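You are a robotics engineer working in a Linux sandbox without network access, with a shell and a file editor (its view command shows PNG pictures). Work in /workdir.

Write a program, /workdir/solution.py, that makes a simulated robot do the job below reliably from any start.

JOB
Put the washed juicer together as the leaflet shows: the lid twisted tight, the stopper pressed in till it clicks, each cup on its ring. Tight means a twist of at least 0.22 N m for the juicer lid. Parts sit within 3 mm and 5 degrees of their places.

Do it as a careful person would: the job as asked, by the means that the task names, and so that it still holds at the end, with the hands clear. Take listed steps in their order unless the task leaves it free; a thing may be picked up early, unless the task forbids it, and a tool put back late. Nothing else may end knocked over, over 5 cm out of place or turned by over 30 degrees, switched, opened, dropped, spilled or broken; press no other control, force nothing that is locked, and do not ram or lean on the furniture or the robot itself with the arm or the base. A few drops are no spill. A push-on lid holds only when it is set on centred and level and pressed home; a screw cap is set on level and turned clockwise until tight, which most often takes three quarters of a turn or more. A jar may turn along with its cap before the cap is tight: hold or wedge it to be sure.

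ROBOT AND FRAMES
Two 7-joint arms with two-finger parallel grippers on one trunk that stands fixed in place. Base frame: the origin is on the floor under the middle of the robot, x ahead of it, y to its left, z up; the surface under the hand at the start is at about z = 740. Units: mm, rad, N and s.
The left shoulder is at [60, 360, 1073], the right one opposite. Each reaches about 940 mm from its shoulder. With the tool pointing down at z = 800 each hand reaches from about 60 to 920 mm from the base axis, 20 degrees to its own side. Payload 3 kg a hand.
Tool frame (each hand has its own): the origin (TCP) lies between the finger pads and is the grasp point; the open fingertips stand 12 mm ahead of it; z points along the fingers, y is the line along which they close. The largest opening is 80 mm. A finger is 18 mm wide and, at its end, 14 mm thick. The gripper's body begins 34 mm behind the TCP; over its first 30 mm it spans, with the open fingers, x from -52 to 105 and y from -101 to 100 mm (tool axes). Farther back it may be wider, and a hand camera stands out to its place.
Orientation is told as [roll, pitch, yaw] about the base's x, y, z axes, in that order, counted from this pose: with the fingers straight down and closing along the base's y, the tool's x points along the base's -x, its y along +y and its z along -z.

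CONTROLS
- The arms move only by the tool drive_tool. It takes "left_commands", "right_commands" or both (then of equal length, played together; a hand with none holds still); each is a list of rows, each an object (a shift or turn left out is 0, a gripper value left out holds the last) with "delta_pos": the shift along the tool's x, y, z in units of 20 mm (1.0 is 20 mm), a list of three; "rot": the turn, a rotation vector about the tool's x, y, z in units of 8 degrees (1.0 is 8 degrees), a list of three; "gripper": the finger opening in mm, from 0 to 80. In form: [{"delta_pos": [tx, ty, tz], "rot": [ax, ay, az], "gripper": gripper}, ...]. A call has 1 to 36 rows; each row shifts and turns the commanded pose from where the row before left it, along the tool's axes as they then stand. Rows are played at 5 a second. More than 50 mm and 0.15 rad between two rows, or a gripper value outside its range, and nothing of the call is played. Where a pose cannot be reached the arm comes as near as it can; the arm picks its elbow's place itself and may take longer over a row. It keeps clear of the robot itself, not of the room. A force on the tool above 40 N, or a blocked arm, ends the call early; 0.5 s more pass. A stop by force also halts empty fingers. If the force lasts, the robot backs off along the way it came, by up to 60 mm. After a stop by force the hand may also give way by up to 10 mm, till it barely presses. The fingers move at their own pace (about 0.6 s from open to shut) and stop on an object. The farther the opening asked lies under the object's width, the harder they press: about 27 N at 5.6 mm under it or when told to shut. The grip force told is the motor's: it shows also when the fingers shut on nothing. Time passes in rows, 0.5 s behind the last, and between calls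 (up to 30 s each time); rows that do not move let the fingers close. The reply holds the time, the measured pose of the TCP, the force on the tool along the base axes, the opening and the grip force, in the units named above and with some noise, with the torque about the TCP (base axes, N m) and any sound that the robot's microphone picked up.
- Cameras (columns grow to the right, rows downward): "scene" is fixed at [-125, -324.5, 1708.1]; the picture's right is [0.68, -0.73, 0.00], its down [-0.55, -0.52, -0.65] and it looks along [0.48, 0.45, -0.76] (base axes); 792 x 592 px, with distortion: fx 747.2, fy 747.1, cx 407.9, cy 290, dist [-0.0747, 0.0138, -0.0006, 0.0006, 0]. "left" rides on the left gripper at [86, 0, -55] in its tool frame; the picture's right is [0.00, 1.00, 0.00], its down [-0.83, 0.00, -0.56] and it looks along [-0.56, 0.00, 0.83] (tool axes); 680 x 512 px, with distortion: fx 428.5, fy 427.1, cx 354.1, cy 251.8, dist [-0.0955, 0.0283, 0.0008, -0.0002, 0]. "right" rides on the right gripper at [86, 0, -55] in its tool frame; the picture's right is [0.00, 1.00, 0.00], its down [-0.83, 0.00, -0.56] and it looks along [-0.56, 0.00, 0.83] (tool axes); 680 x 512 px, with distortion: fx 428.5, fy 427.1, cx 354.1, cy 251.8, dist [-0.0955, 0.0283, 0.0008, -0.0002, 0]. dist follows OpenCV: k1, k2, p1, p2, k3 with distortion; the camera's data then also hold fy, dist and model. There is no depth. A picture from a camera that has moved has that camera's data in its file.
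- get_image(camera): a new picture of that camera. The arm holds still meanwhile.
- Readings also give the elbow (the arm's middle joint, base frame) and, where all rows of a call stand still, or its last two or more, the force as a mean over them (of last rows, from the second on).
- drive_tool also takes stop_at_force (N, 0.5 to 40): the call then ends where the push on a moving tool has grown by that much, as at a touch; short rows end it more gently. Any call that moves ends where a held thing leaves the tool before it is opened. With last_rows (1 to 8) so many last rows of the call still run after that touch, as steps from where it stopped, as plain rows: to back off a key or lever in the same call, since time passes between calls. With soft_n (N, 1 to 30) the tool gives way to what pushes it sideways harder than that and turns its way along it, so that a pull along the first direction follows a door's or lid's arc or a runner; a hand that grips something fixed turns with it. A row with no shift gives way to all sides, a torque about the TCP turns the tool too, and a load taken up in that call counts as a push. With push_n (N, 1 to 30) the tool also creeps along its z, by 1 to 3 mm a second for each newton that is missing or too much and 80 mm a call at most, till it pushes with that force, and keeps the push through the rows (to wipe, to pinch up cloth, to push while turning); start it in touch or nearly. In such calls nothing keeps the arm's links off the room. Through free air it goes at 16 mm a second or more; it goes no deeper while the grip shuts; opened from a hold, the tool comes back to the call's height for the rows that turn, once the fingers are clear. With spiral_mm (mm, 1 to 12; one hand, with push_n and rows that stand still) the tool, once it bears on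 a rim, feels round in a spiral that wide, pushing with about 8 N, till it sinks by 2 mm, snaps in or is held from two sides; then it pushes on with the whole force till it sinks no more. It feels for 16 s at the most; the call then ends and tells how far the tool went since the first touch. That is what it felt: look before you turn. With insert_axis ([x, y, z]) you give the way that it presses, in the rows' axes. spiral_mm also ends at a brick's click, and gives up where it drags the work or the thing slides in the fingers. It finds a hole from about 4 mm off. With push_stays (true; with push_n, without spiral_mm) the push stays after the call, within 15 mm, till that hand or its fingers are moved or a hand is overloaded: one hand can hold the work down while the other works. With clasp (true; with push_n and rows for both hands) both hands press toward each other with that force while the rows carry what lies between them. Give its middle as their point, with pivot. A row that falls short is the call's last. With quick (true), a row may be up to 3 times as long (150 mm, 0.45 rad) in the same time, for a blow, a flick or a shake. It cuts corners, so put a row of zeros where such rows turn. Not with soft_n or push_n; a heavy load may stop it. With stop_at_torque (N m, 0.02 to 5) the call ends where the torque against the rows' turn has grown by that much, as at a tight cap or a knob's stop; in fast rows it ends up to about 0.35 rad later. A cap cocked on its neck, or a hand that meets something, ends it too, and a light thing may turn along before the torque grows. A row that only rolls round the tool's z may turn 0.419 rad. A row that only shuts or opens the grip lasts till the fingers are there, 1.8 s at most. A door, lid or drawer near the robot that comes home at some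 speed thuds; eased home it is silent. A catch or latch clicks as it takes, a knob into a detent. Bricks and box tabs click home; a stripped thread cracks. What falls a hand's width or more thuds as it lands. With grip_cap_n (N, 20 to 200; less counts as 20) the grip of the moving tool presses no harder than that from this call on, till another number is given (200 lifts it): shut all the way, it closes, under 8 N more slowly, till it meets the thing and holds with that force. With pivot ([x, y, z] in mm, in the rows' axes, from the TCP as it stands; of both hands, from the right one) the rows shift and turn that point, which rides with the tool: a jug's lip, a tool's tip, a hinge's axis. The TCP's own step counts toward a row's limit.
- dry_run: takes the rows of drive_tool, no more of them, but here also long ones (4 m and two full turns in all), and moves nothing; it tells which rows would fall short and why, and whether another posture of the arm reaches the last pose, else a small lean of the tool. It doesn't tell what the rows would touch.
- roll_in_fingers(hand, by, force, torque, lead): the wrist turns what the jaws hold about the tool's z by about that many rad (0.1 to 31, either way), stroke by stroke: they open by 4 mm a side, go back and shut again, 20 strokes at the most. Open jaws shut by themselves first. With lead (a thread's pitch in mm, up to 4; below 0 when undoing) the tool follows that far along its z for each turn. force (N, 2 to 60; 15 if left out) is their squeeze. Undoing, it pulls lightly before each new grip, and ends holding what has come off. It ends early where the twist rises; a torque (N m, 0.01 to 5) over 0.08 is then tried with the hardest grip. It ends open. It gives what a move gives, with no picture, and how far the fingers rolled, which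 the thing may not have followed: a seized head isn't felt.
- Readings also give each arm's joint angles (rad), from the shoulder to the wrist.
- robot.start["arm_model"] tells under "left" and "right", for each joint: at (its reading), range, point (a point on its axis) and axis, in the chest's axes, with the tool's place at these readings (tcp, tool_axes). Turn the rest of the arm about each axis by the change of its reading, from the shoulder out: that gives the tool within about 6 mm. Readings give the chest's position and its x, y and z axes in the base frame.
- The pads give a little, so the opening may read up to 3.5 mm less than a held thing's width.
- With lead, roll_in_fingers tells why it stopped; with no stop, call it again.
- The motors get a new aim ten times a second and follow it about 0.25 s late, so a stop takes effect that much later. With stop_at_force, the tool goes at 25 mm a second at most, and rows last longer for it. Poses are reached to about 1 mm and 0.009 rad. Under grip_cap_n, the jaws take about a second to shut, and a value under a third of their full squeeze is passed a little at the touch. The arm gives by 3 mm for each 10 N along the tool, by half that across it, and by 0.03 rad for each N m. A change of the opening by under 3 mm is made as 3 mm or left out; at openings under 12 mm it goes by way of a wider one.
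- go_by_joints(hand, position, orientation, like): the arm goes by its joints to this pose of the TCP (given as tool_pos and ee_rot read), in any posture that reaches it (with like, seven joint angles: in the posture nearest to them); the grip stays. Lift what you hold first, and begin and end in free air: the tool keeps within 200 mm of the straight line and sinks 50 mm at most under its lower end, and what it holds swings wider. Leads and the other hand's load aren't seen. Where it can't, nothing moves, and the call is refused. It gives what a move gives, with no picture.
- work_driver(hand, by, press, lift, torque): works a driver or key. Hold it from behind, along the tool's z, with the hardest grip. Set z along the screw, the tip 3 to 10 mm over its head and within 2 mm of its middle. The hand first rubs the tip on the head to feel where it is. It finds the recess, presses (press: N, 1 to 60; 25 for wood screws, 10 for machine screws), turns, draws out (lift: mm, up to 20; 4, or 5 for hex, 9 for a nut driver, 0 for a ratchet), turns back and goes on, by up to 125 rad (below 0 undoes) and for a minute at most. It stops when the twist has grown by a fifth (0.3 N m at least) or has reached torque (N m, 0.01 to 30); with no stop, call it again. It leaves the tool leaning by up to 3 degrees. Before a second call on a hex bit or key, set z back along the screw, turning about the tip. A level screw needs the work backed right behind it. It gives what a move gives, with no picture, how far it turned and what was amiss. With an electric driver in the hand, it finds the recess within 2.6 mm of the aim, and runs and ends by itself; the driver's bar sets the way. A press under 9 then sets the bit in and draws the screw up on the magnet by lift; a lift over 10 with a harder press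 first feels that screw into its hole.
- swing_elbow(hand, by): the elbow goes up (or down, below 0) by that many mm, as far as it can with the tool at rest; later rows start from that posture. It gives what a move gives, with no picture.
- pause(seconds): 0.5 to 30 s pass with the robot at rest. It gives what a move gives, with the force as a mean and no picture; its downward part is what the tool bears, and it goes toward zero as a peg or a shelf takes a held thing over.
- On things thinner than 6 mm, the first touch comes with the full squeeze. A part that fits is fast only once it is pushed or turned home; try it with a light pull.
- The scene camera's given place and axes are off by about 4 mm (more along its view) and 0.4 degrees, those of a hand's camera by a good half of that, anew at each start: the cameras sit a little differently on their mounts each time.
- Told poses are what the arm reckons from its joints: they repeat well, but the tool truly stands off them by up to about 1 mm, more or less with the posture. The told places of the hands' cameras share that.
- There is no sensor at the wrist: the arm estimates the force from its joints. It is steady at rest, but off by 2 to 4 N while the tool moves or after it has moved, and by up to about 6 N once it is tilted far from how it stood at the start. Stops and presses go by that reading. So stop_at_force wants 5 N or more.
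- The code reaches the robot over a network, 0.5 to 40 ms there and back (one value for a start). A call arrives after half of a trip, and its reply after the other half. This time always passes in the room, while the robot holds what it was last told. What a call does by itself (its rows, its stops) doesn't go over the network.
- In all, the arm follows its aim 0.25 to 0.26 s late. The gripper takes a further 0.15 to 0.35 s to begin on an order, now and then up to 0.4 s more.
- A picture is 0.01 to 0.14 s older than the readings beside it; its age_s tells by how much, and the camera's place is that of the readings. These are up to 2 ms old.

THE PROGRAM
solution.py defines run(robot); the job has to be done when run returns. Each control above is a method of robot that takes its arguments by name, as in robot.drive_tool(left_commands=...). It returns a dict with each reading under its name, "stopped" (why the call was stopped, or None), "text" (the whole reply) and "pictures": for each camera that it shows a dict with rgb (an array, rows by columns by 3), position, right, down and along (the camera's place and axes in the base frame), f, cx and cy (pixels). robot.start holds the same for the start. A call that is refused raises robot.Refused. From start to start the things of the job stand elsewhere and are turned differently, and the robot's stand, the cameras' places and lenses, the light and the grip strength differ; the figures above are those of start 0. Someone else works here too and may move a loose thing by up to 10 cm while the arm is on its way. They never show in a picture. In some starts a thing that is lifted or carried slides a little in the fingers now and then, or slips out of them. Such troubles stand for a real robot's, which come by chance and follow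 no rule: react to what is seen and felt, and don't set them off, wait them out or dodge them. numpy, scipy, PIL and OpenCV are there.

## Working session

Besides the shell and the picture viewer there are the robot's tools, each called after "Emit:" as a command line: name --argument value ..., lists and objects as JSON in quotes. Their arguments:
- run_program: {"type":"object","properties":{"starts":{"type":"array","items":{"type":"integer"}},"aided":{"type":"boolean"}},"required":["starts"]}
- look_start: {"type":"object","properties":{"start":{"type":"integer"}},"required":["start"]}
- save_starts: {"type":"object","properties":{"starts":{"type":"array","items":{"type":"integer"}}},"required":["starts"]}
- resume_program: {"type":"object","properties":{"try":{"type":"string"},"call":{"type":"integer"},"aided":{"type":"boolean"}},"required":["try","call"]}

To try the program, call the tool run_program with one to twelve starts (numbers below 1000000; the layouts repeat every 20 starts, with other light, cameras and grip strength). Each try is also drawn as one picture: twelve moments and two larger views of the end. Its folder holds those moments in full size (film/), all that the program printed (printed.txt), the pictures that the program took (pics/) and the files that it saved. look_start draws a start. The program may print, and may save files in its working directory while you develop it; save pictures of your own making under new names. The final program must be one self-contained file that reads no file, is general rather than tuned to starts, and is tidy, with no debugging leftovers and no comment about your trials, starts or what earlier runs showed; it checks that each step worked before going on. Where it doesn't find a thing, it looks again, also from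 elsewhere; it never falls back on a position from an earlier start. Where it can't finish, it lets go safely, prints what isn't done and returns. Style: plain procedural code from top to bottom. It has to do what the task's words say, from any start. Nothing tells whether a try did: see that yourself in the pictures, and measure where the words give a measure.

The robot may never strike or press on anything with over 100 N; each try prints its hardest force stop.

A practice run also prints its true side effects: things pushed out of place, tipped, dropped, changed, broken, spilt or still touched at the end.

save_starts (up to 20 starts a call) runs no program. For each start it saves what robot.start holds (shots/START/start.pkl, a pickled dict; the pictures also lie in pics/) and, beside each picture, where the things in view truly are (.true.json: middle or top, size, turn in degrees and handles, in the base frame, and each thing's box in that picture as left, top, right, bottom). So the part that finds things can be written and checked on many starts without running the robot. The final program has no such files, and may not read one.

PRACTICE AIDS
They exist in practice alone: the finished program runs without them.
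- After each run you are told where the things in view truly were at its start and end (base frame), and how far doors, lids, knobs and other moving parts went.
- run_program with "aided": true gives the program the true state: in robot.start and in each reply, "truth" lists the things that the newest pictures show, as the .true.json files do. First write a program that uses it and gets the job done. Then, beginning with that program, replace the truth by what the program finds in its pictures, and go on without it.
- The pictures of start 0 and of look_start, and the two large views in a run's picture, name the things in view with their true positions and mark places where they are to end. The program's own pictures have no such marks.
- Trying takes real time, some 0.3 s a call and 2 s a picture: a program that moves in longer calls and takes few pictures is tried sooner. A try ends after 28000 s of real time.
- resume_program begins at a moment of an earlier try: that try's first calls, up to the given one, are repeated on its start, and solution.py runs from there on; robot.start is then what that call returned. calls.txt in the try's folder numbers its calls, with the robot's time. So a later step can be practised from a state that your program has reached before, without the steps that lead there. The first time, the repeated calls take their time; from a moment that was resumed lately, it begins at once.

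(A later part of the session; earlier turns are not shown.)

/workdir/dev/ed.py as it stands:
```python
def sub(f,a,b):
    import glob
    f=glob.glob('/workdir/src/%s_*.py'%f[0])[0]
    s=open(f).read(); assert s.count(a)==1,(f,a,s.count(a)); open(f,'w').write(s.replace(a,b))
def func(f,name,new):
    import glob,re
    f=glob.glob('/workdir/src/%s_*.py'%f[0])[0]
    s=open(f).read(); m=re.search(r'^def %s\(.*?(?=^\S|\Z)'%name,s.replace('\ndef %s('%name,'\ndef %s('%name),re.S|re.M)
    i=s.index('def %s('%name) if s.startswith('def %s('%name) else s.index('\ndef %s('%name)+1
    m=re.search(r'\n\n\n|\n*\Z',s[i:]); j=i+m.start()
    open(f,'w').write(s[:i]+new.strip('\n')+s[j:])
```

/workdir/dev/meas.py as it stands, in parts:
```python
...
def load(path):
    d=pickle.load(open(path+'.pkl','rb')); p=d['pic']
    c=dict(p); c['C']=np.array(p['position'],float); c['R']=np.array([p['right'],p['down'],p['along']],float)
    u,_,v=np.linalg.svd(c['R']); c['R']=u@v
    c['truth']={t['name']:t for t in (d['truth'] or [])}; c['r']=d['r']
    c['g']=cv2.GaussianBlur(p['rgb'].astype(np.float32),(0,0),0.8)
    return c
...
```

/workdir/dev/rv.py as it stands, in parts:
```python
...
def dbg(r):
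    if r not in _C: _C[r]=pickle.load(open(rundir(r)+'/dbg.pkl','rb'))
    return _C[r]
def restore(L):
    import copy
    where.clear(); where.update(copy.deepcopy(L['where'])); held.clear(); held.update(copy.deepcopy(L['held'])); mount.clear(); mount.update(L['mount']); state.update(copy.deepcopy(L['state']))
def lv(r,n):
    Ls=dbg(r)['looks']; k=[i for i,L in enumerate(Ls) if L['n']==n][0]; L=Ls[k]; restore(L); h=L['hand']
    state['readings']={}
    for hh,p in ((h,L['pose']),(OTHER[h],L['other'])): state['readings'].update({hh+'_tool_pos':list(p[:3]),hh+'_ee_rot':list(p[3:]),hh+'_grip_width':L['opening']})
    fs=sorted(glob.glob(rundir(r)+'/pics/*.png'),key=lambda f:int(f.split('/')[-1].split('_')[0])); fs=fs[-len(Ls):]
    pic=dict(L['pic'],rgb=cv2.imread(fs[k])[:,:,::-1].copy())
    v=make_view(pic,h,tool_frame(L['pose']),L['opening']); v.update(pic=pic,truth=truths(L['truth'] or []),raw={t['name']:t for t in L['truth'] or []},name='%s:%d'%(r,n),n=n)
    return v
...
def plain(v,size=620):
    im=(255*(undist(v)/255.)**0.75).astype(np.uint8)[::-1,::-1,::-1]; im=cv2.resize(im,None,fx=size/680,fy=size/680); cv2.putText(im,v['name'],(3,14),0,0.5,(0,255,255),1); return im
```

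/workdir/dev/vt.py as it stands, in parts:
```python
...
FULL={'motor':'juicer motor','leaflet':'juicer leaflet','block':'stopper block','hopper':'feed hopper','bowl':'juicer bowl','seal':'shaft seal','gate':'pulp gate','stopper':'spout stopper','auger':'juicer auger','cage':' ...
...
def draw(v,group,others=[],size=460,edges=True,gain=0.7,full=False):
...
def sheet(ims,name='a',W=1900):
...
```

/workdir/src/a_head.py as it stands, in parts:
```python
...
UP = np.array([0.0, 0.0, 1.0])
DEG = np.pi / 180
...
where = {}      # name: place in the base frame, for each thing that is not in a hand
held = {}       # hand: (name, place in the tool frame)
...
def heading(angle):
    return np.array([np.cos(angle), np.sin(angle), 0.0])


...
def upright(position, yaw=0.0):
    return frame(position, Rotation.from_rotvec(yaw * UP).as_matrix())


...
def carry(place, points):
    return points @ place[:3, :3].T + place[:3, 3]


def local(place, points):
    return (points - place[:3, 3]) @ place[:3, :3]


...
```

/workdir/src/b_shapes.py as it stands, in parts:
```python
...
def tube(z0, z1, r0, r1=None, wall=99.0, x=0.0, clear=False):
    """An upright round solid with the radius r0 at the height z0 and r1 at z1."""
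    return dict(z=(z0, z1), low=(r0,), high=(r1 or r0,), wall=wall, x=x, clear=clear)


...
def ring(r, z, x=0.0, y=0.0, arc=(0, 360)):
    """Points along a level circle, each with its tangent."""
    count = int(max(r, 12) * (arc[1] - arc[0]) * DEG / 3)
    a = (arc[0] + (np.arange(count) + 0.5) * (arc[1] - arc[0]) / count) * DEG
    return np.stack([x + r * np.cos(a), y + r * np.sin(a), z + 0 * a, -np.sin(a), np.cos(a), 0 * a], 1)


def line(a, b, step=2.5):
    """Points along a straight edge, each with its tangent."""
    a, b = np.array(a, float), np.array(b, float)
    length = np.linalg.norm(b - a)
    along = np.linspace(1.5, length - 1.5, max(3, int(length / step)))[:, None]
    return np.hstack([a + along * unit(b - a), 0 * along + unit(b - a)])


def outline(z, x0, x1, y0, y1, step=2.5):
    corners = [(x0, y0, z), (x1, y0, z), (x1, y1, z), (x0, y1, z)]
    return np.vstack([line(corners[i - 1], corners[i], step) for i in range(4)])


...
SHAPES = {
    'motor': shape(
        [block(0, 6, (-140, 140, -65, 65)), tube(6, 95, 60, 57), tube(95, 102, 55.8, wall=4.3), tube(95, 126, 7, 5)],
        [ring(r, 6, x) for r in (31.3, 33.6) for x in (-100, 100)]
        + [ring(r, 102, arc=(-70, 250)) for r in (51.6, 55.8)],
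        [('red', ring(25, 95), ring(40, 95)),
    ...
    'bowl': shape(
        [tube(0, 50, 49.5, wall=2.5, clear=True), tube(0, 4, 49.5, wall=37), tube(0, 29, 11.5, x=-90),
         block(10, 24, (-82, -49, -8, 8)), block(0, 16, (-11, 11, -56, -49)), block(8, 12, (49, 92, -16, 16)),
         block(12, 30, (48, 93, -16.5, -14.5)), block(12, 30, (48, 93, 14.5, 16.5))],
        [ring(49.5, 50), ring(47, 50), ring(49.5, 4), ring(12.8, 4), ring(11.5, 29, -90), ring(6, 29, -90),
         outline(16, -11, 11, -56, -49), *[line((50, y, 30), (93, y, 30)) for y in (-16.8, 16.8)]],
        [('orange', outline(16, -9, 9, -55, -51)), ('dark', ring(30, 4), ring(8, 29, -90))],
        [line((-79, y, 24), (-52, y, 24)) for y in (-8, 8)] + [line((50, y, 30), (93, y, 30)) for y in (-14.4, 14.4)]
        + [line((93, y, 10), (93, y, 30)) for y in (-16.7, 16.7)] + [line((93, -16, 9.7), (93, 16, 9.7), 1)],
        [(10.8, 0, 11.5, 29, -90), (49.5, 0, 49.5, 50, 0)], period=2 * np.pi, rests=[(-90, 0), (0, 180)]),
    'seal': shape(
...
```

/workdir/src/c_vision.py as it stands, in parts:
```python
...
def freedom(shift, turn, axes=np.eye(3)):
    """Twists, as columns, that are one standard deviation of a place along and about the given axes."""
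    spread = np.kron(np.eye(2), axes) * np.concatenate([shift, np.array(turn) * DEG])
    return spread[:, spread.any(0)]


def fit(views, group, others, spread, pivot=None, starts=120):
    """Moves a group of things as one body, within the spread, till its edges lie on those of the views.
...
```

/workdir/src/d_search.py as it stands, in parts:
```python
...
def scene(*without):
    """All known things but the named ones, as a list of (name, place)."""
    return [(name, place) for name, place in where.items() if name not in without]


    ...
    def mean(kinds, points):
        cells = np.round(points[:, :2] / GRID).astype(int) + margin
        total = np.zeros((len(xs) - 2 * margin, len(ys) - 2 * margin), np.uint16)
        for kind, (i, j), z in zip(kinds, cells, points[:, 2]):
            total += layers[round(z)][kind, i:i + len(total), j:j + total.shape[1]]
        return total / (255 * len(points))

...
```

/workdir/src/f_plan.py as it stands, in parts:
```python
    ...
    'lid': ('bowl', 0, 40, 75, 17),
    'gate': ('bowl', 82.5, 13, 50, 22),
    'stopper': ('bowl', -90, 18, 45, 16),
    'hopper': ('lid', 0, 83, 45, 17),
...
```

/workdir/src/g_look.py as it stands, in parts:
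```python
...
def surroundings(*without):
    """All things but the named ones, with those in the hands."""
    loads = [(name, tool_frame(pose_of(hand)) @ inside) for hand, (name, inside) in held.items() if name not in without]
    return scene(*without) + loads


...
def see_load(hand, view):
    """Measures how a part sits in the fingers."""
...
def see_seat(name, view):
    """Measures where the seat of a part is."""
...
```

```bash
cd /workdir; awk '/put_on stopper/{f=1} /press_stopper/{f=0} f' runs/031_start66/log.txt | sed 's/ el .*q13 \[[^]]*\]//; s/Tz [^ ]* //' | cut -c1-150 | grep -v 'line_up' | head -130
```

```text
 445  556.8 ===== put_on stopper cpu 108
 445  556.8 take stopper ('left', (16.8, 22, 8.5, 0), -15, 0, 0)
 445  556.8 reach_for stopper left
 445  556.8 travel right
 447  558.4      . r 3 [532.4, -98.7, 1011.4] [0.0, -14.6, 92.3] F [1.0, 0.7, 2.3] w 37.6 0.1  
 448  561.6      . r 13 [479.1, -359.6, 1011.6] [0.0, 0.1, -0.1] F [1.8, -0.2, 1.6] w 37.6 0.0  
 449  562.8      . r 0 [479.2, -359.3, 1011.2] [-0.1, 0.1, 0.1] F [1.7, 0.5, 1.7] w 37.6 0.0 J 
 450  564.9      . r 7 [479.8, -361.0, 1260.6] [0.1, 0.1, -0.4] F [-0.6, -0.5, -0.2] w 37.6 0.1  
 451  566.0      . l 1 [480.4, 359.4, 1260.2] [-0.2, 0.2, -0.2] F [0.0, 0.4, 0.5] w 42.8 0.0  
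 451  566.0 travel left
 453  568.1      . l 7 [480.9, 359.4, 1007.2] [-0.3, 0.2, -0.5] F [1.5, 0.4, -0.1] w 42.8 0.1  
 454  575.3      . l 33 [302.5, -15.7, 1007.1] [0.2, -15.2, -239.9] F [1.1, -0.4, -0.9] w 42.8 0.1  
 455  576.8      . l 0 [302.8, -15.7, 1007.3] [0.2, -15.1, -239.7] F [1.1, -0.3, -0.3] w 42.8 0.0 J 
 456  578.4      . l 5 [299.8, -15.2, 838.0] [0.0, -15.1, -240.3] F [2.2, 0.6, 2.1] w 42.8 0.1  
 457  578.4    fit stopper q 0.64 moved [0.3, -1.7, 0.2] yaw 0.0 tilt 0.0 ERR [0.7, 0.3, 0.2] yaw 0.0 truetilt 0 age 0
 458  580.4      . l 3 [298.8, -9.2, 807.4] [0.1, -15.0, -239.8] F [2.0, -0.4, -0.4] w 42.8 0.0  
 459  582.7      . l 9 [291.6, 0.9, 765.2] [0.1, -15.1, -239.8] F [1.2, 0.3, -0.1] w 42.8 0.0  
 460  582.7    fit stopper q 0.72 moved [-0.8, -0.4, 0.9] yaw 0.0 tilt 0.0 ERR [-0.1, -0.1, 0.9] yaw 0.0 truetilt 0 age 0
 461  583.6      . l 1 [291.4, 0.4, 765.4] [0.1, -15.0, -240.4] F [1.0, 0.1, -0.1] w 42.8 0.1  
 462  584.4      . l 1 [290.7, -0.5, 765.2] [-0.1, -14.6, -239.8] F [1.6, 0.7, 0.3] w 42.8 0.0  
 463  586.1      . l 3 [290.6, -0.5, 765.2] [-0.1, -14.6, -239.8] F [1.6, 0.9, 0.1] w 19.7 37.2  
 464  587.2      . l 3 [290.8, 0.6, 795.1] [-0.1, -15.3, -240.1] F [1.9, -1.6, -1.1] w 19.7 37.1  
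 464  587.2 travel left
 466  589.0      . l 5 [290.9, 0.7, 964.6] [-0.2, -15.2, -240.0] F [1.7, -0.5, -0.7] w 19.7 37.0  
 467  593.7      . l 21 [522.9, 76.8, 965.9] [0.3, -15.2, -87.2] F [0.8, 0.0, -1.1] w 19.7 37.2  
 468  594.7      . l 2 [522.6, 76.6, 922.2] [-0.2, -14.9, -86.7] F [0.0, -0.7, 0.5] w 19.7 37.3  
 469  594.7    fit stopper q 0.44 moved [0.6, -0.2, 1.2] yaw -0.0 tilt 0.1 ERR [-0.2, -1.2, 1.2] yaw 0.0 truetilt 1 age 0
 469  594.7    fit bowl q 0.45 moved [-1.4, -1.8, 0.3] yaw -1.5 tilt 0.0 ERR [-1.3, -2.0, 0.3] yaw -1.5 truetilt 0 age 0
 469  594.7 lower left stopper
 470  595.8      . l 1 [523.4, 76.1, 922.4] [-0.3, -14.8, -87.2] F [0.2, -0.7, -1.1] w 19.7 36.4  
 471  596.5      . l 1 [523.8, 76.9, 921.4] [-0.3, -14.9, -86.7] F [-0.1, 0.6, -0.8] w 19.7 36.7  
 472  598.3      . l 6 [523.7, 76.1, 893.7] [0.1, -14.4, -86.8] F [-0.1, -0.6, -0.4] w 20.6 37.1  
 473  598.3    fit stopper q 0.58 moved [-0.1, 1.2, 0.5] yaw 0.0 tilt 0.6 ERR [-0.1, -0.4, 2.2] yaw 0.0 truetilt 1 age 0
 473  598.3    fit bowl q 0.50 moved [0.7, -1.0, 0.6] yaw 0.8 tilt 0.0 ERR [-0.7, -3.1, 0.6] yaw -0.7 truetilt 0 age 0
 474  599.4      . l 1 [523.1, 73.6, 891.6] [0.2, -15.1, -87.3] F [1.0, -0.2, -2.5] w 20.7 37.2  
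 475  600.1      . l 1 [522.7, 73.9, 892.9] [0.2, -15.2, -86.8] F [1.8, -1.0, -1.1] w 20.7 37.6  
 476  601.8      . l 4 [522.8, 74.6, 887.5] [0.2, -15.1, -87.3] F [0.8, 0.5, -1.9] w 20.7 37.1  stopped in row 4 (left hand): the force on the tool ch
 477  602.5      . l 1 [522.7, 74.7, 893.0] [0.2, -15.1, -87.3] F [-0.3, -0.2, -1.1] w 20.7 36.3  
 478  602.5    fit stopper q 0.63 moved [-0.0, 0.5, 0.2] yaw 0.0 tilt 0.2 ERR [-0.1, 0.5, 1.7] yaw 0.0 truetilt 1 age 0
 478  602.5    fit bowl q 0.44 moved [-0.4, -0.4, 0.4] yaw -0.0 tilt 0.0 ERR [-0.1, -3.5, 0.4] yaw -0.7 truetilt 0 age 0
 479  603.6      . l 1 [523.0, 72.9, 891.7] [0.2, -15.1, -86.8] F [1.5, 0.0, -0.3] w 20.7 37.2  
 480  604.3      . l 1 [522.0, 73.6, 892.8] [0.5, -15.4, -87.2] F [1.0, 0.0, 0.0] w 20.7 37.0  
 481  605.5      . l 4 [521.8, 73.2, 889.6] [0.5, -15.3, -87.3] F [1.1, 0.2, -0.7] w 20.7 36.8  stopped in row 3 (left hand): the force on the tool ch
 482  606.8      . l 3 [523.0, 73.4, 888.8] [0.4, -15.2, -86.9] F [-0.1, -1.3, 0.3] w 20.7 37.0  stopped in row 3 (left hand): the force on the tool c
 483  607.6      . l 1 [522.1, 72.4, 891.9] [0.4, -15.2, -86.9] F [-0.1, -0.4, -1.0] w 20.7 36.9  
 484  607.6    fit stopper q 0.61 moved [-0.0, 0.2, 0.0] yaw 0.0 tilt 0.1 ERR [0.4, 0.3, 1.6] yaw 0.0 truetilt 1 age 0
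 484  607.6    fit bowl q 0.44 moved [0.1, -0.1, 0.7] yaw -0.6 tilt 0.0 ERR [0.1, -2.6, 0.7] yaw -0.3 truetilt 0 age 0
 485  608.7      . l 1 [523.5, 74.3, 892.9] [0.4, -15.2, -86.9] F [0.4, -0.1, -1.0] w 20.7 37.2  
 486  609.4      . l 1 [523.4, 74.7, 891.7] [0.3, -15.2, -87.4] F [0.0, -0.9, -0.6] w 20.7 37.2  
 487  610.9      . l 3 [523.8, 74.0, 888.0] [0.4, -15.3, -87.1] F [1.3, -0.2, -0.5] w 20.7 36.7  stopped in row 3 (left hand): the force on the tool c
 488  611.6      . l 1 [523.9, 73.8, 892.4] [0.5, -15.3, -87.1] F [1.4, -0.3, -0.2] w 20.7 37.2  
 489  611.6    fit stopper q 0.64 moved [-0.0, 0.0, 0.0] yaw 0.0 tilt 0.0 ERR [0.2, -0.3, 2.1] yaw 0.0 truetilt 1 age 0
 489  611.6    fit bowl q 0.48 moved [0.1, -0.5, 0.6] yaw 0.0 tilt 0.0 ERR [0.2, -3.1, 0.6] yaw -0.3 truetilt 0 age 0
 490  612.6      . l 1 [523.8, 71.5, 892.3] [0.5, -15.3, -87.1] F [1.4, 0.3, -0.9] w 20.7 37.1  
 491  613.8      . l 4 [523.7, 71.9, 890.0] [0.4, -15.3, -87.1] F [0.3, 0.3, 0.1] w 20.7 36.9  stopped in row 3 (left hand): the force on the tool cha
 492  615.0      . l 3 [523.7, 71.9, 889.9] [0.5, -15.3, -87.1] F [0.5, 0.2, 0.7] w 20.7 37.4  stopped in row 3 (left hand): the force on the tool cha
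 493  615.7      . l 1 [523.7, 71.4, 892.5] [0.5, -15.3, -87.1] F [0.1, 0.3, -2.0] w 20.7 37.0  
 494  615.7    fit stopper q 0.61 moved [-0.0, -0.0, -0.0] yaw -0.0 tilt 0.1 ERR [-0.0, 0.2, 2.2] yaw 0.0 truetilt 1 age 0
 494  615.7    fit bowl q 0.45 moved [0.4, -0.1, 0.7] yaw -0.3 tilt 0.0 ERR [0.6, -3.1, 0.7] yaw -0.6 truetilt 0 age 0
 495  616.8      . l 1 [525.5, 72.7, 892.3] [0.4, -15.3, -87.1] F [0.3, 0.1, -1.4] w 20.7 36.8  
 496  618.2      . l 4 [525.9, 73.0, 889.3] [0.5, -15.3, -87.1] F [0.7, -0.3, 0.3] w 20.7 37.1  stopped in row 4 (left hand): the force on the tool ch
 497  619.4      . l 3 [525.5, 72.7, 889.3] [0.4, -15.3, -87.1] F [1.4, 1.0, 0.7] w 20.7 37.2  stopped in row 3 (left hand): the force on the tool cha
 498  620.2      . l 1 [525.4, 72.5, 891.8] [0.4, -15.3, -87.1] F [1.4, 0.0, 0.0] w 20.7 36.5  
 499  620.2    fit stopper q 0.63 moved [-0.0, 0.1, 0.0] yaw 0.0 tilt 0.1 ERR [-0.4, 0.4, 2.5] yaw 0.0 truetilt 1 age 0
 499  620.2    fit bowl q 0.45 moved [-0.5, -0.2, 0.6] yaw -0.0 tilt 0.0 ERR [0.1, -3.3, 0.6] yaw 0.3 truetilt 0 age 0
 500  621.2      . l 1 [522.8, 72.0, 892.7] [0.9, -15.6, -87.2] F [0.8, -0.8, -1.9] w 20.7 37.1  
 501  621.9      . l 1 [523.0, 71.9, 892.6] [0.5, -15.3, -87.1] F [0.5, -0.4, -1.4] w 20.7 37.2  
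 502  623.1      . l 4 [523.0, 72.1, 890.0] [0.5, -15.3, -87.1] F [1.2, 0.3, -0.5] w 20.7 37.4  stopped in row 3 (left hand): the force on the tool ch
 503  624.3      . l 3 [523.7, 72.6, 889.4] [0.5, -15.3, -87.1] F [2.5, 0.4, -0.2] w 20.7 37.3  stopped in row 3 (left hand): the force on the tool ch
 504  625.1      . l 1 [523.3, 72.5, 891.8] [0.4, -15.3, -87.1] F [1.5, 0.4, -0.3] w 20.7 37.0  
 505  625.1    fit stopper q 0.62 moved [0.0, 0.0, 0.0] yaw 0.0 tilt 0.1 ERR [-0.4, 0.4, 2.5] yaw 0.0 truetilt 1 age 0
 505  625.1    fit bowl q 0.45 moved [-0.1, 0.1, 0.7] yaw -0.6 tilt 0.0 ERR [0.0, -3.1, 0.7] yaw -0.3 truetilt 0 age 0
 506  626.2      . l 1 [524.5, 74.1, 892.9] [0.5, -15.3, -87.1] F [1.6, -0.6, -0.4] w 20.7 37.0  
 507  627.0      . l 1 [525.1, 74.8, 891.6] [0.4, -15.3, -87.1] F [0.9, -0.6, -0.7] w 20.7 37.3  
 508  628.3      . l 3 [524.9, 74.5, 887.4] [0.4, -15.3, -87.1] F [1.9, 0.1, -0.9] w 20.7 36.3  stopped in row 3 (left hand): the force on the tool ch
 509  629.1      . l 1 [524.8, 74.3, 892.4] [0.4, -15.3, -87.1] F [1.9, -0.8, -0.3] w 20.7 37.1  
 510  629.1    fit stopper q 0.63 moved [-0.0, 0.0, 0.0] yaw -0.0 tilt 0.1 ERR [0.1, 0.2, 2.1] yaw 0.0 truetilt 1 age 0
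 510  629.1    fit bowl q 0.49 moved [0.0, -0.2, 0.6] yaw 0.3 tilt 0.0 ERR [0.1, -3.3, 0.6] yaw 0.0 truetilt 0 age 0
 511  630.2      . l 1 [524.6, 70.8, 892.3] [0.9, -15.6, -87.2] F [-0.1, -1.8, -0.3] w 20.7 37.0  
 512  630.9      . l 1 [525.0, 69.4, 892.4] [0.1, -15.7, -87.0] F [-1.0, -0.7, -1.5] w 20.7 37.3  
 513  632.2      . l 4 [525.3, 69.3, 890.0] [0.4, -15.3, -87.1] F [0.7, 0.1, 0.8] w 20.7 37.0  stopped in row 4 (left hand): the force on the tool cha
 514  633.4      . l 3 [525.1, 69.7, 890.0] [0.6, -15.4, -87.1] F [-0.2, -0.4, 0.4] w 20.7 37.2  stopped in row 3 (left hand): the force on the tool c
 515  634.2      . l 1 [524.4, 69.3, 892.2] [0.6, -15.4, -87.1] F [-0.1, -0.6, -1.6] w 20.7 36.9  
 516  634.2    fit stopper q 0.62 moved [-0.0, -0.0, 0.0] yaw -0.0 tilt 0.1 ERR [-0.3, 0.2, 1.9] yaw 0.0 truetilt 1 age 0
 516  634.2    fit bowl q 0.42 moved [-0.0, -0.2, 0.5] yaw 0.0 tilt 0.0 ERR [0.1, -3.5, 0.5] yaw 0.1 truetilt 0 age 0
 517  635.2      . l 1 [526.3, 72.0, 892.2] [0.6, -15.4, -87.1] F [1.7, 1.3, 0.1] w 20.7 37.1  
 518  636.0      . l 1 [526.7, 70.5, 892.1] [0.6, -15.4, -87.1] F [2.2, 0.3, -0.3] w 20.7 36.9  
 519  637.3      . l 4 [526.3, 71.2, 890.3] [0.6, -15.4, -87.1] F [0.5, 0.8, -0.1] w 20.7 37.2  stopped in row 4 (left hand): the force on the tool ch
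 520  638.5      . l 3 [526.4, 71.4, 890.3] [0.6, -15.4, -87.1] F [0.8, 0.3, -0.5] w 20.7 37.0  stopped in row 3 (left hand): the force on the tool ch
 521  639.5      . l 1 [526.2, 71.1, 891.6] [0.2, -15.1, -87.4] F [0.5, -0.6, -1.8] w 20.7 37.2  
 522  639.5    fit stopper q 0.61 moved [-0.0, 0.0, 0.0] yaw 0.0 tilt 0.5 ERR [0.4, 0.0, 1.3] yaw 0.0 truetilt 1 age 0
 522  639.5    fit bowl q 0.40 moved [0.3, 0.5, 0.4] yaw -0.2 tilt 0.0 ERR [0.4, -3.0, 0.4] yaw -0.2 truetilt 0 age 0
 523  640.6      . l 1 [523.7, 72.8, 893.2] [0.8, -15.5, -87.0] F [1.6, -1.7, -0.3] w 20.7 37.1  
 524  641.3      . l 1 [522.9, 73.3, 891.7] [0.7, -15.5, -87.0] F [1.1, -0.8, -0.4] w 20.7 36.8  
 525  642.4      . l 3 [523.3, 73.2, 890.1] [0.5, -15.9, -87.4] F [1.6, -1.1, 0.6] w 20.7 36.8  stopped in row 3 (left hand): the force on the tool ch
 526  643.5      . l 3 [523.3, 73.1, 890.1] [0.4, -15.5, -87.3] F [-0.1, -0.1, 0.5] w 20.7 37.3  stopped in row 3 (left hand): the force on the tool c
 527  644.2      . l 1 [523.4, 73.2, 892.1] [0.4, -15.5, -87.4] F [0.0, -0.8, -0.2] w 20.7 37.1  
 527  644.2 !!! lower the stopper does not go on to its seat
 528  646.0      . l 2 [523.2, 73.3, 921.8] [0.4, -15.4, -87.4] F [0.1, -1.1, 0.6] w 20.7 37.1  
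 528  646.0 recover
 529  648.9      . l 5 [523.2, 72.8, 982.1] [0.4, -15.4, -87.3] F [0.5, -0.1, -0.9] w 20.7 36.7  
 529  648.9 set_aside left
 529  648.9 travel left
 531  651.3      . l 5 [589.6, 219.8, 982.8] [0.5, -15.5, -89.7] F [0.3, -1.0, -1.0] w 20.7 36.9  
 532  652.8      . l 5 [591.2, 218.6, 807.9] [0.6, -15.6, -89.8] F [-0.3, -0.8, 0.5] w 20.7 37.6  
 533  652.8    fit stopper q 0.53 moved [0.1, -0.7, -0.3] yaw 0.0 tilt 0.3 ERR [0.4, -0.3, 1.3] yaw 0.0 truetilt 1 age 0
 534  653.8      . l 1 [589.5, 220.3, 808.9] [0.8, -15.1, -90.4] F [0.9, -0.1, -0.3] w 20.7 36.3  
 535  654.6      . l 1 [590.7, 219.9, 807.5] [0.1, -15.3, -89.7] F [1.1, -1.0, 0.1] w 20.7 37.3  
 536  656.4      . l 3 [590.1, 220.2, 775.7] [0.5, -15.6, -89.9] F [1.0, -0.5, -0.6] w 20.7 36.7  
 537  658.3      . l 9 [590.3, 220.3, 765.3] [0.5, -15.5, -89.9] F [2.6, -0.5, -0.8] w 20.7 36.9  stopped in row 7 (left hand): the force on the tool 
 538  659.3      . l 4 [590.3, 220.4, 765.3] [0.5, -15.5, -89.9] F [1.7, 0.4, -0.3] w 20.7 36.9  stopped in row 2 (left hand): the force on the tool c
 538  659.3 let_go left
 539  660.4      . l 1 [590.3, 220.4, 765.3] [0.5, -15.5, -89.9] F [1.9, 0.3, -0.6] w 36.7 0.1  
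 540  662.7      . l 3 [590.2, 219.7, 808.1] [0.5, -15.5, -89.8] F [0.4, -1.1, -1.3] w 36.7 0.1  
 541  662.7    fit stopper q 0.69 moved [-0.1, -1.0, 0.6] yaw 0.0 tilt 0.0 ERR [0.4, -1.5, 0.6] yaw 0.0 truetilt 0 age 0
 541  662.7 take stopper ('left', (16.8, 22, 8.5, 0), -15, 0, 0)
 541  662.7 reach_for stopper left
 542  664.0      . l 1 [590.2, 219.7, 808.0] [0.5, -15.5, -89.8] F [0.6, -1.1, -1.3] w 42.7 0.1  
 542  664.0 travel left
 544  665.2      . l 3 [590.0, 219.4, 888.3] [0.2, -15.2, -90.1] F [0.5, 0.0, -2.0] w 42.7 0.0  
 545  665.9      . l 1 [590.9, 239.8, 887.8] [0.2, -15.3, -90.1] F [0.4, -1.1, -1.0] w 42.7 0.1  
 546  667.0      . l 2 [590.5, 238.4, 837.5] [-0.2, -15.0, -89.5] F [0.7, -0.7, 0.2] w 42.7 0.2  
 547  667.0    fit stopper q 0.66 moved [-0.1, 0.4, 0.2] yaw 0.0 tilt 0.0 ERR [0.3, -1.1, 0.2] yaw 0.0 truetilt 0 age 0
 548  669.0      . l 2 [590.0, 232.6, 808.3] [-0.3, -15.0, -90.1] F [0.7, -0.8, 0.5] w 42.7 0.2  
 549  671.5      . l 10 [590.5, 219.6, 765.1] [0.2, -14.9, -90.2] F [-0.1, -0.3, -1.7] w 42.7 0.0  
 550  671.5    fit stopper q 0.55 moved [0.2, -0.6, 1.2] yaw 0.0 tilt 0.0 ERR [0.5, -1.7, 1.2] yaw 0.0 truetilt 0 age 0
 551  673.5      . l 3 [590.5, 219.7, 765.0] [0.2, -14.9, -90.2] F [0.0, -0.8, -1.6] w 19.7 37.5  
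 552  674.6      . l 3 [590.0, 219.5, 795.0] [0.3, -14.8, -89.7] F [0.1, -0.8, 0.1] w 19.7 36.9  
 552  674.6 travel left
 554  676.0      . l 4 [590.6, 219.4, 923.3] [0.2, -14.8, -89.6] F [-0.4, -1.3, -0.5] w 19.7 37.0  
```

```bash
cd /workdir/dev; cat t15.py; cat t27.py; python - <<'EOF'
from rv import *
ims=[]
for n in (469,478):
    v=lv('031_start66',n); 
    ims+=[plain(v,760)]
    P=where['bowl']
    ims+=[draw(v,[('bowl',P)],surroundings('bowl'),570)]
print([i.shape for i in ims]); sheet(ims) if 'sheet' in globals() else None
print(mount)
EOF
```

```text
from rv import *
def crop(v,p,half,size=380):
    px,d=project(v,np.array(p,float)); r=int(half*v['lens'][0,0]/d); im=(255*(undist(v)/255.)**0.75).astype(np.uint8)[:,:,::-1]
    im=cv2.getRectSubPix(im,(2*r,2*r),tuple(map(float,px))); im=cv2.resize(im,(size,size),interpolation=cv2.INTER_CUBIC)[::-1,::-1].copy(); cv2.putText(im,v['name'],(3,14),0,0.5,(0,0,255),1); return im
if __name__=='__main__':
    r,name,half=sys.argv[1],sys.argv[2],float(sys.argv[3]); ims=[]
    for n in sys.argv[4:]:
        v=lv(r,int(n)); ims.append(crop(v,v['raw'][FULL[name]]['centre'],half))
    sheet(ims,W=1560)
"""line-up errors (ahead, side) with the logged and the new calibration"""
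from rv import *
import copy
def err(v,name,place):
    t=v['raw'].get(FULL[name])
    if not t: return np.full(3,np.nan)
    return carry(place,np.array([-2.7,-3.3,0] if name=='bowl' else [0,0,0.])+SHAPES[name]['height']/2*UP)-t['centre']
for r in sys.argv[1:]:
    Ls=dbg(r)['looks']; V=[lv(r,L['n']) for L in Ls[:16]]
    s=dbg(r)['snaps']['make_room bowl']; where.clear(); where.update(copy.deepcopy(s['where'])); mount.clear()
    calibrate(V,['motor'])
    for _ in range(2): calibrate(V,[n for n in where if n!='leaflet'])
    new=dict(mount); del V; seen={}; out=[]
    for L in Ls[16:]:
        h=L['hand']
        if h not in L['held']: continue
        n=L['held'][h][0]
        if np.linalg.norm((L['pose'][:2]-L['where']['motor'][:2,3]))>160: continue
        seen[n]=seen.get(n,0)+1
        if seen[n]!=2: continue
        es=[]
        for m in (L['mount'],new):
            v=lv(r,L['n']); mount.update(m); see_load(h,v); see_seat(n,v); b=SEATS[n][0]
            e=(err(v,n,v['tool']@held[h][1])-err(v,b,where[b]))@upright([0,0,0],L['pose'][5])[:3,:3]; es.append('%.1f,%.1f'%tuple(e[:2]))
        out.append('%s %s>%s'%(n[:5],*es))
    print(r[-2:],' | '.join(out),flush=True)
[(572, 760, 3), (404, 570, 3), (572, 760, 3), (329, 570, 3)]
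{'left': array([[ 9.99999814e-01, -4.50655719e-04,  4.10384112e-04,
         3.36041213e-01],
       [ 4.51827585e-04,  9.99995808e-01, -2.85993349e-03,
         1.17430290e+00],
       [-4.09093546e-04,  2.86011838e-03,  9.99995826e-01,
         3.03340004e-01],
       [ 0.00000000e+00,  0.00000000e+00,  0.00000000e+00,
         1.00000000e+00]]), 'right': array([[ 9.99997479e-01,  1.70220773e-03, -1.46450799e-03,
        -5.74576082e-01],
       [-1.69815518e-03,  9.99994738e-01,  2.76398457e-03,
         2.41860864e+00],
       [ 1.46920516e-03, -2.76149064e-03,  9.99995108e-01,
         2.03865119e+00],
       [ 0.00000000e+00,  0.00000000e+00,  0.00000000e+00,
         1.00000000e+00]])}
```

View /workdir/pics/a.png

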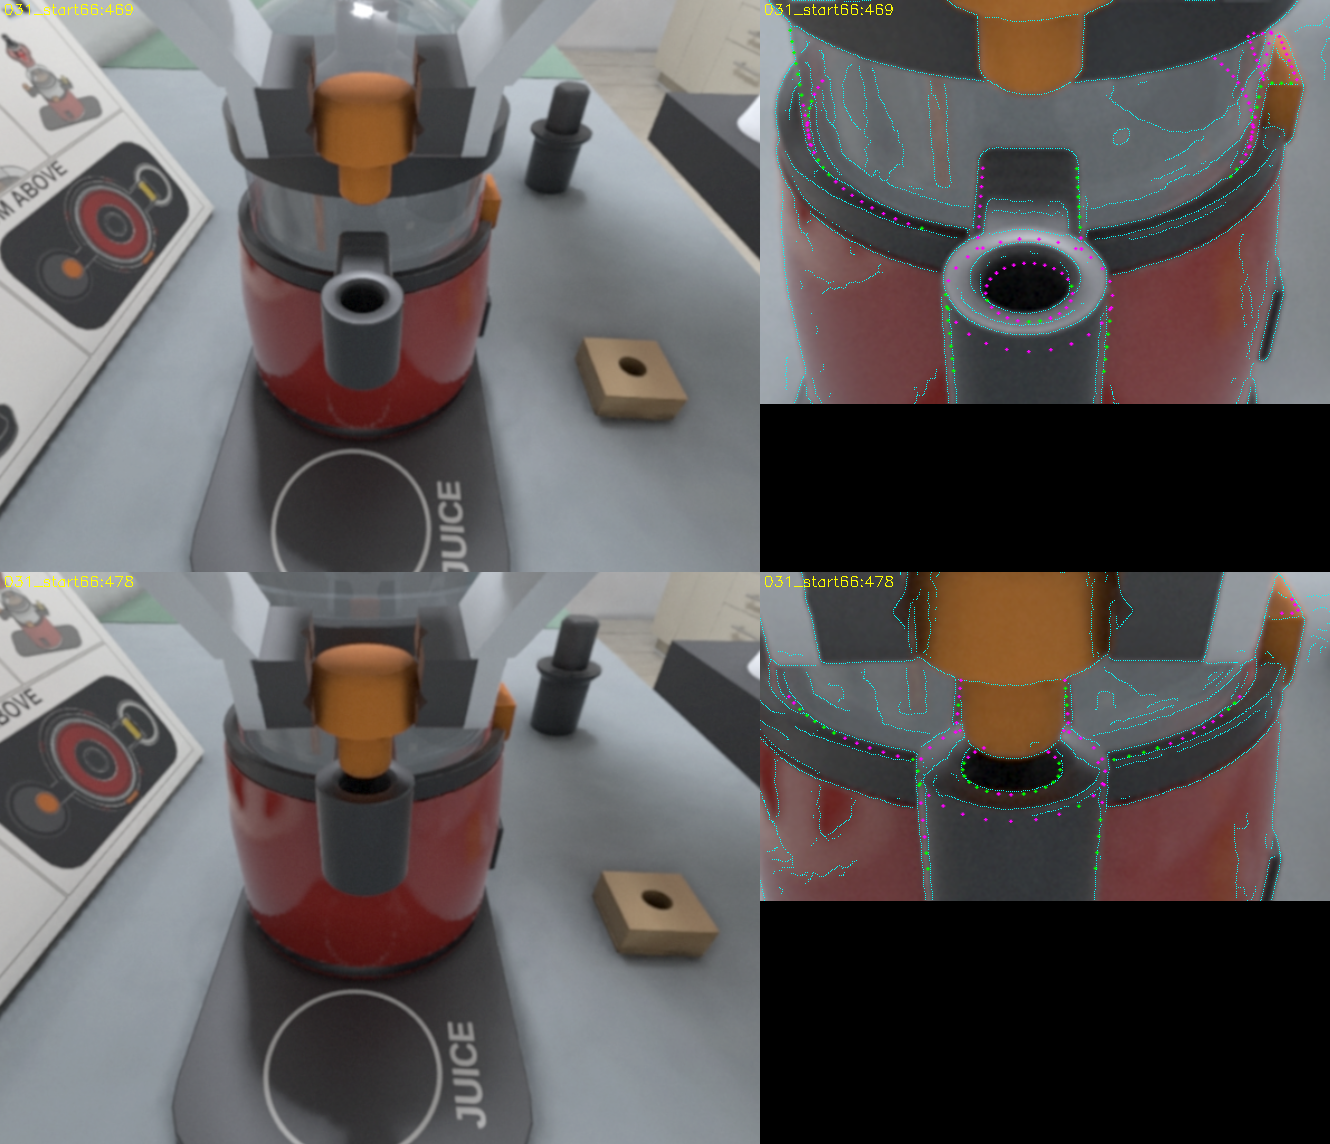

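```bash
cd /workdir; cat > dev/tries.py <<'EOF'
import sys,glob,re
for pat in sys.argv[1:]:
  for d in sorted(glob.glob('/workdir/runs/%s*'%pat)):
    out=[];cur=None
    for l in open(d+'/log.txt'):
        w=l.split()
        if len(w)>3 and w[2]=='lower': cur=[' '.join(w[4:]),0]; out.append(cur)
        elif len(w)>2 and w[2]=='line_up' and cur: cur[1]+=1
        elif len(w)>2 and w[2] in('let_go','!!!'): cur=None
    print(d[-11:],' '.join('%s:%d'%(n[:5],k) for n,k in out if k>1),'| n',len(out))
EOF
python dev/tries.py 031 028; for s in 61 66 72; do awk '/put_on stopper/{f=1} /press_stopper/{f=0} f' runs/031_start$s/log.txt | grep -A1 -B1 -E 'fit stopper' | grep -B1 'fit bowl' | grep fit | cut -c1-120 | head -4; echo; done
```

```text
031_start61 gate:2 stopp:3 | n 12
031_start63  | n 6
031_start66 gate:7 stopp:10 | n 13
031_start67  | n 7
031_start72 strai:5 stopp:2 | n 12
031_start85  | n 6
028_start61 bowl:2 | n 6
028_start63  | n 6
028_start66 gate:7 gate:7 gate:3 juice:7 juice:7 juice:7 juice:7 juice:7 juice:7 juice:7 | n 20
028_start67  | n 7
028_start69  | n 12
028_start70 gate:2 | n 12
028_start71  | n 12
028_start85  | n 6
 459  573.9    fit stopper q 0.48 moved [-0.1, 0.1, 0.9] yaw -0.0 tilt 0.4 ERR [-0.4, -1.9, 0.4] yaw 0.0 truetilt 0 age 
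 459  573.9    fit bowl q 0.50 moved [-0.8, -1.7, 0.3] yaw -1.4 tilt 0.0 ERR [-0.5, -1.9, 0.3] yaw -1.4 truetilt 0 age 0
 463  577.4    fit stopper q 0.57 moved [0.1, 0.8, 0.3] yaw -0.0 tilt 0.1 ERR [0.5, -0.9, 1.3] yaw 0.0 truetilt 0 age 0
 463  577.4    fit bowl q 0.54 moved [0.0, -0.6, 0.2] yaw 0.0 tilt 0.0 ERR [-0.5, -2.5, 0.2] yaw -1.4 truetilt 0 age 0

 469  594.7    fit stopper q 0.44 moved [0.6, -0.2, 1.2] yaw -0.0 tilt 0.1 ERR [-0.2, -1.2, 1.2] yaw 0.0 truetilt 1 age 
 469  594.7    fit bowl q 0.45 moved [-1.4, -1.8, 0.3] yaw -1.5 tilt 0.0 ERR [-1.3, -2.0, 0.3] yaw -1.5 truetilt 0 age 0
 473  598.3    fit stopper q 0.58 moved [-0.1, 1.2, 0.5] yaw 0.0 tilt 0.6 ERR [-0.1, -0.4, 2.2] yaw 0.0 truetilt 1 age 0
 473  598.3    fit bowl q 0.50 moved [0.7, -1.0, 0.6] yaw 0.8 tilt 0.0 ERR [-0.7, -3.1, 0.6] yaw -0.7 truetilt 0 age 0

 580  770.8    fit stopper q 0.45 moved [-0.8, -0.4, 0.4] yaw 0.0 tilt 0.3 ERR [0.0, -0.9, 0.2] yaw 0.0 truetilt 0 age 0
 580  770.8    fit bowl q 0.50 moved [-0.8, -1.5, 0.0] yaw -1.2 tilt 0.0 ERR [-0.8, -2.7, 0.0] yaw -0.5 truetilt 0 age 0
 584  774.3    fit stopper q 0.50 moved [-0.1, 0.7, 0.3] yaw 0.0 tilt 0.2 ERR [-0.6, 0.1, 1.3] yaw 0.0 truetilt 0 age 0
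 584  774.3    fit bowl q 0.51 moved [-0.5, -0.3, 0.2] yaw -0.2 tilt 0.0 ERR [-1.2, -2.9, 0.2] yaw -0.7 truetilt 0 age 0
```

```bash
cd /workdir/dev; export OMP_NUM_THREADS=1 OPENBLAS_NUM_THREADS=1; cat > t33.py <<'EOF'
from rv import *
B=SHAPES['bowl']
def temp(name,marks,edges=(),flanks=()):
    SHAPES[name]=dict(B,marks=np.vstack(marks),edges=np.vstack([*marks,*edges]),flanks=flanks)
temp('body',[ring(49.5, 50), ring(47, 50), ring(49.5, 4), ring(12.8, 4),outline(16, -11, 11, -56, -49), *[line((50, y, 30), (93, y, 30)) for y in (-16.8, 16.8)]])
for r in sys.argv[1:]:
    Ls=dbg(r)['looks']; s=dbg(r)['snaps']['make_room bowl']
    V=[lv(r,L['n']) for L in Ls[:16]]; restore(s); P=where.pop('bowl')
    P=fit(V,[('body',P)],scene(),freedom([2,2,1],[0,0,2]))['motion']@P
    out=[]
    for rad in (11.5,7.3,6):
        temp('sp',[ring(rad,29,-90)])
        f=fit(V,[('sp',P)],scene(),freedom([2,2,2],[0,0,0])); out.append('r%.1f %s q%.2f n%d'%(rad,local(P,carry(f['motion']@P,np.array([-90,0,29.]))).round(1).tolist(),f['edges'],f['count']))
    print(r,'z %.1f'%P[2,3],*out,flush=True)
EOF
python t33.py 031_start61 031_start63 031_start66 031_start67 031_start72 031_start85
```

```text
031_start61 z 739.7 r11.5 [-90.1, 0.6, 28.3] q0.85 n75 r7.3 [-90.8, -0.1, 28.7] q0.52 n75 r6.0 [-89.6, 0.5, 28.5] q0.98 n75
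031_start63 z 739.5 r11.5 [-89.2, 0.3, 30.1] q0.73 n143 r7.3 [-90.0, -0.5, 31.8] q0.54 n145 r6.0 [-88.5, 0.2, 31.2] q0.79 n150
031_start66 z 739.7 r11.5 [-89.2, -0.2, 30.3] q0.56 n134 r7.3 [-90.4, -0.9, 32.1] q0.48 n136 r6.0 [-88.5, -0.6, 32.9] q0.71 n144
031_start67 z 739.4 r11.5 [-89.3, 0.1, 29.7] q0.74 n150 r7.3 [-89.9, -1.1, 31.2] q0.52 n150 r6.0 [-88.8, 0.1, 30.3] q0.82 n150
031_start72 z 739.8 r11.5 [-89.0, 0.3, 30.4] q0.81 n100 r7.3 [-87.0, -0.1, 28.9] q0.55 n100 r6.0 [-88.7, 0.5, 30.1] q0.90 n100
031_start85 z 739.0 r11.5 [-89.1, 0.4, 29.8] q0.80 n150 r7.3 [-89.4, -0.1, 31.3] q0.46 n150 r6.0 [-89.0, 0.4, 29.3] q0.81 n150
```

```bash
cd /workdir/dev; export OMP_NUM_THREADS=1 OPENBLAS_NUM_THREADS=1; cat > t34.py <<'EOF'
import pickle,glob,numpy as np
out=[]
for d in sorted(glob.glob('/workdir/runs/*/dbg.pkl')):
    try: Ls=pickle.load(open(d,'rb'))['looks']
    except Exception: continue
    for L in Ls[::-1]:
        T={t['name']:t for t in L['truth'] or []}
        if all(k in T for k in('spout stopper','juicer lid','juicer bowl','pulp gate')) and 863<T['spout stopper']['centre'][2]<867 and 'hopper' in L['state']['built']:
            y=np.radians(T['juicer bowl']['yaw']); R=np.array([[np.cos(y),-np.sin(y)],[np.sin(y),np.cos(y)]]); c=np.array(T['juicer lid']['centre'][:2])
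            out.append(np.concatenate([(np.array(T[k]['centre'][:2])-c)@R for k in('spout stopper','pulp gate','juicer bowl')]+[[T['spout stopper']['centre'][2]]])); break
out=np.array(out); print(len(out),out.mean(0).round(2),out.std(0).round(2))
EOF
python t34.py
```

```text
10 [-8.852e+01  3.200e-01  8.202e+01 -3.300e-01 -2.730e+00 -3.780e+00
  8.650e+02] [0.44 0.36 0.48 0.32 0.43 0.34 0.  ]
```

```bash
cd /workdir/dev; export OMP_NUM_THREADS=1 OPENBLAS_NUM_THREADS=1; cat > _e.py <<'EOF'
from ed import *
sub('b',"tube(0, 29, 11.5, x=-90),","tube(0, 29.7, 11.5, x=-88.5),")
sub('b',"ring(11.5, 29, -90), ring(6, 29, -90),","ring(11.4, 29.7, -88.5), ring(6.1, 29.7, -88.5),")
sub('b',"ring(8, 29, -90))]","ring(8, 29.7, -88.5))]")
sub('b',"(10.8, 0, 11.5, 29, -90)","(10.8, 0, 11.5, 29.7, -88.5)")
sub('f',"'stopper': ('bowl', -90, 18, 45, 16),","'stopper': ('bowl', -88.5, 18, 45, 17),")
sub('f',"'gate': ('bowl', 82.5,","'gate': ('bowl', 82.2,")
EOF
python _e.py
cat > t35.py <<'EOF'
"""line-up errors of gate and stopper (ahead, side, z) with the logged calibration"""
from rv import *
for r in sys.argv[2:]:
  for n in sys.argv[1].split(','):
    Ls=dbg(r)['looks']; out=[]; prev=None
    for L in Ls:
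        h=L['hand']
        if h not in L['held'] or L['held'][h][0]!=n or np.linalg.norm((L['pose'][:2]-L['where']['motor'][:2,3]))>130: continue
        if len(out)>2: break
        v=lv(r,L['n'])
        if prev: held[h],where['bowl']=prev
        see_load(h,v); S=see_seat(n,v); prev=held[h],where['bowl']
        T=v['raw']
        if FULL[n] not in T or 'juicer lid' not in T or 'juicer bowl' not in T: continue
        A=upright([0,0,0],L['pose'][5])[:3,:3]
        el=(carry(v['tool']@held[h][1],SHAPES[n]['height']/2*UP)-T[FULL[n]]['centre'])@A
        ts=np.array(T['juicer lid']['centre'])+{'gate':82.0,'stopper':-88.5}[n]*heading(T['juicer bowl']['yaw']*DEG); es=((S[:3,3]-ts)@A)[:2]
        out.append('load %s seat %s'%(el.round(1).tolist(),es.round(1).tolist()))
    if out: print(r,n,' | '.join(out),flush=True)
EOF
python t35.py stopper,gate 031_start61 031_start66 031_start72 031_start67 028_start69 028_start70 028_start71
```

```text
031_start61 stopper load [1.9, -0.1, 0.4] seat [0.4, 0.7] | load [0.8, 0.6, 1.3] seat [0.6, 0.8] | load [0.8, 0.4, 1.5] seat [0.4, -1.2]
031_start61 gate load [-0.8, -0.1, 0.4] seat [-0.8, -0.5] | load [-1.0, -0.8, 0.4] seat [-0.6, -0.4] | load [-0.5, -0.0, 0.5] seat [-0.4, -0.4]
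031_start66 stopper load [1.1, -0.3, 1.2] seat [0.1, 1.2] | load [0.4, -0.1, 2.2] seat [1.3, 0.6] | load [-0.5, -0.1, 1.7] seat [1.2, 0.4]
031_start66 gate load [-1.9, 0.1, 1.6] seat [-0.1, 0.5] | load [-2.3, -0.0, 1.3] seat [0.5, 0.2] | load [-3.0, 0.2, 1.9] seat [-0.2, -0.6]
031_start72 stopper load [0.9, 0.0, 0.2] seat [0.4, -0.8] | load [-0.1, -0.6, 1.3] seat [0.0, -1.4] | load [0.4, -0.2, 1.2] seat [-0.1, -0.9]
031_start72 gate load [-0.9, -0.7, -0.0] seat [-1.6, 0.7] | load [-0.6, -0.2, 0.2] seat [-1.1, 0.9]
031_start67 gate load [-0.4, -0.7, 0.7] seat [-1.6, 0.9] | load [-0.5, -0.4, 0.2] seat [-1.2, 0.9]
028_start69 stopper load [0.7, -0.1, 0.4] seat [0.1, 0.6] | load [0.0, 0.4, 1.0] seat [-0.7, 0.6]
028_start69 gate load [-1.0, 0.2, 0.3] seat [0.0, 0.8] | load [-1.7, 1.2, 0.8] seat [0.3, 0.7]
028_start70 stopper load [-0.5, 0.4, -0.9] seat [-2.2, 0.8] | load [-1.1, 0.5, 0.3] seat [-2.9, 0.8]
028_start70 gate load [1.3, -0.5, 0.7] seat [1.0, -0.1] | load [0.6, 0.1, 0.9] seat [1.3, -0.0] | load [-0.3, -0.5, 1.3] seat [1.8, -0.7]
028_start71 stopper load [0.1, 0.6, 0.2] seat [-1.0, 0.3] | load [-1.1, 0.3, 1.0] seat [-1.7, 0.3]
028_start71 gate load [-0.8, 0.5, 0.9] seat [0.0, -0.3] | load [-0.7, 0.2, 0.2] seat [0.2, -0.2]
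```

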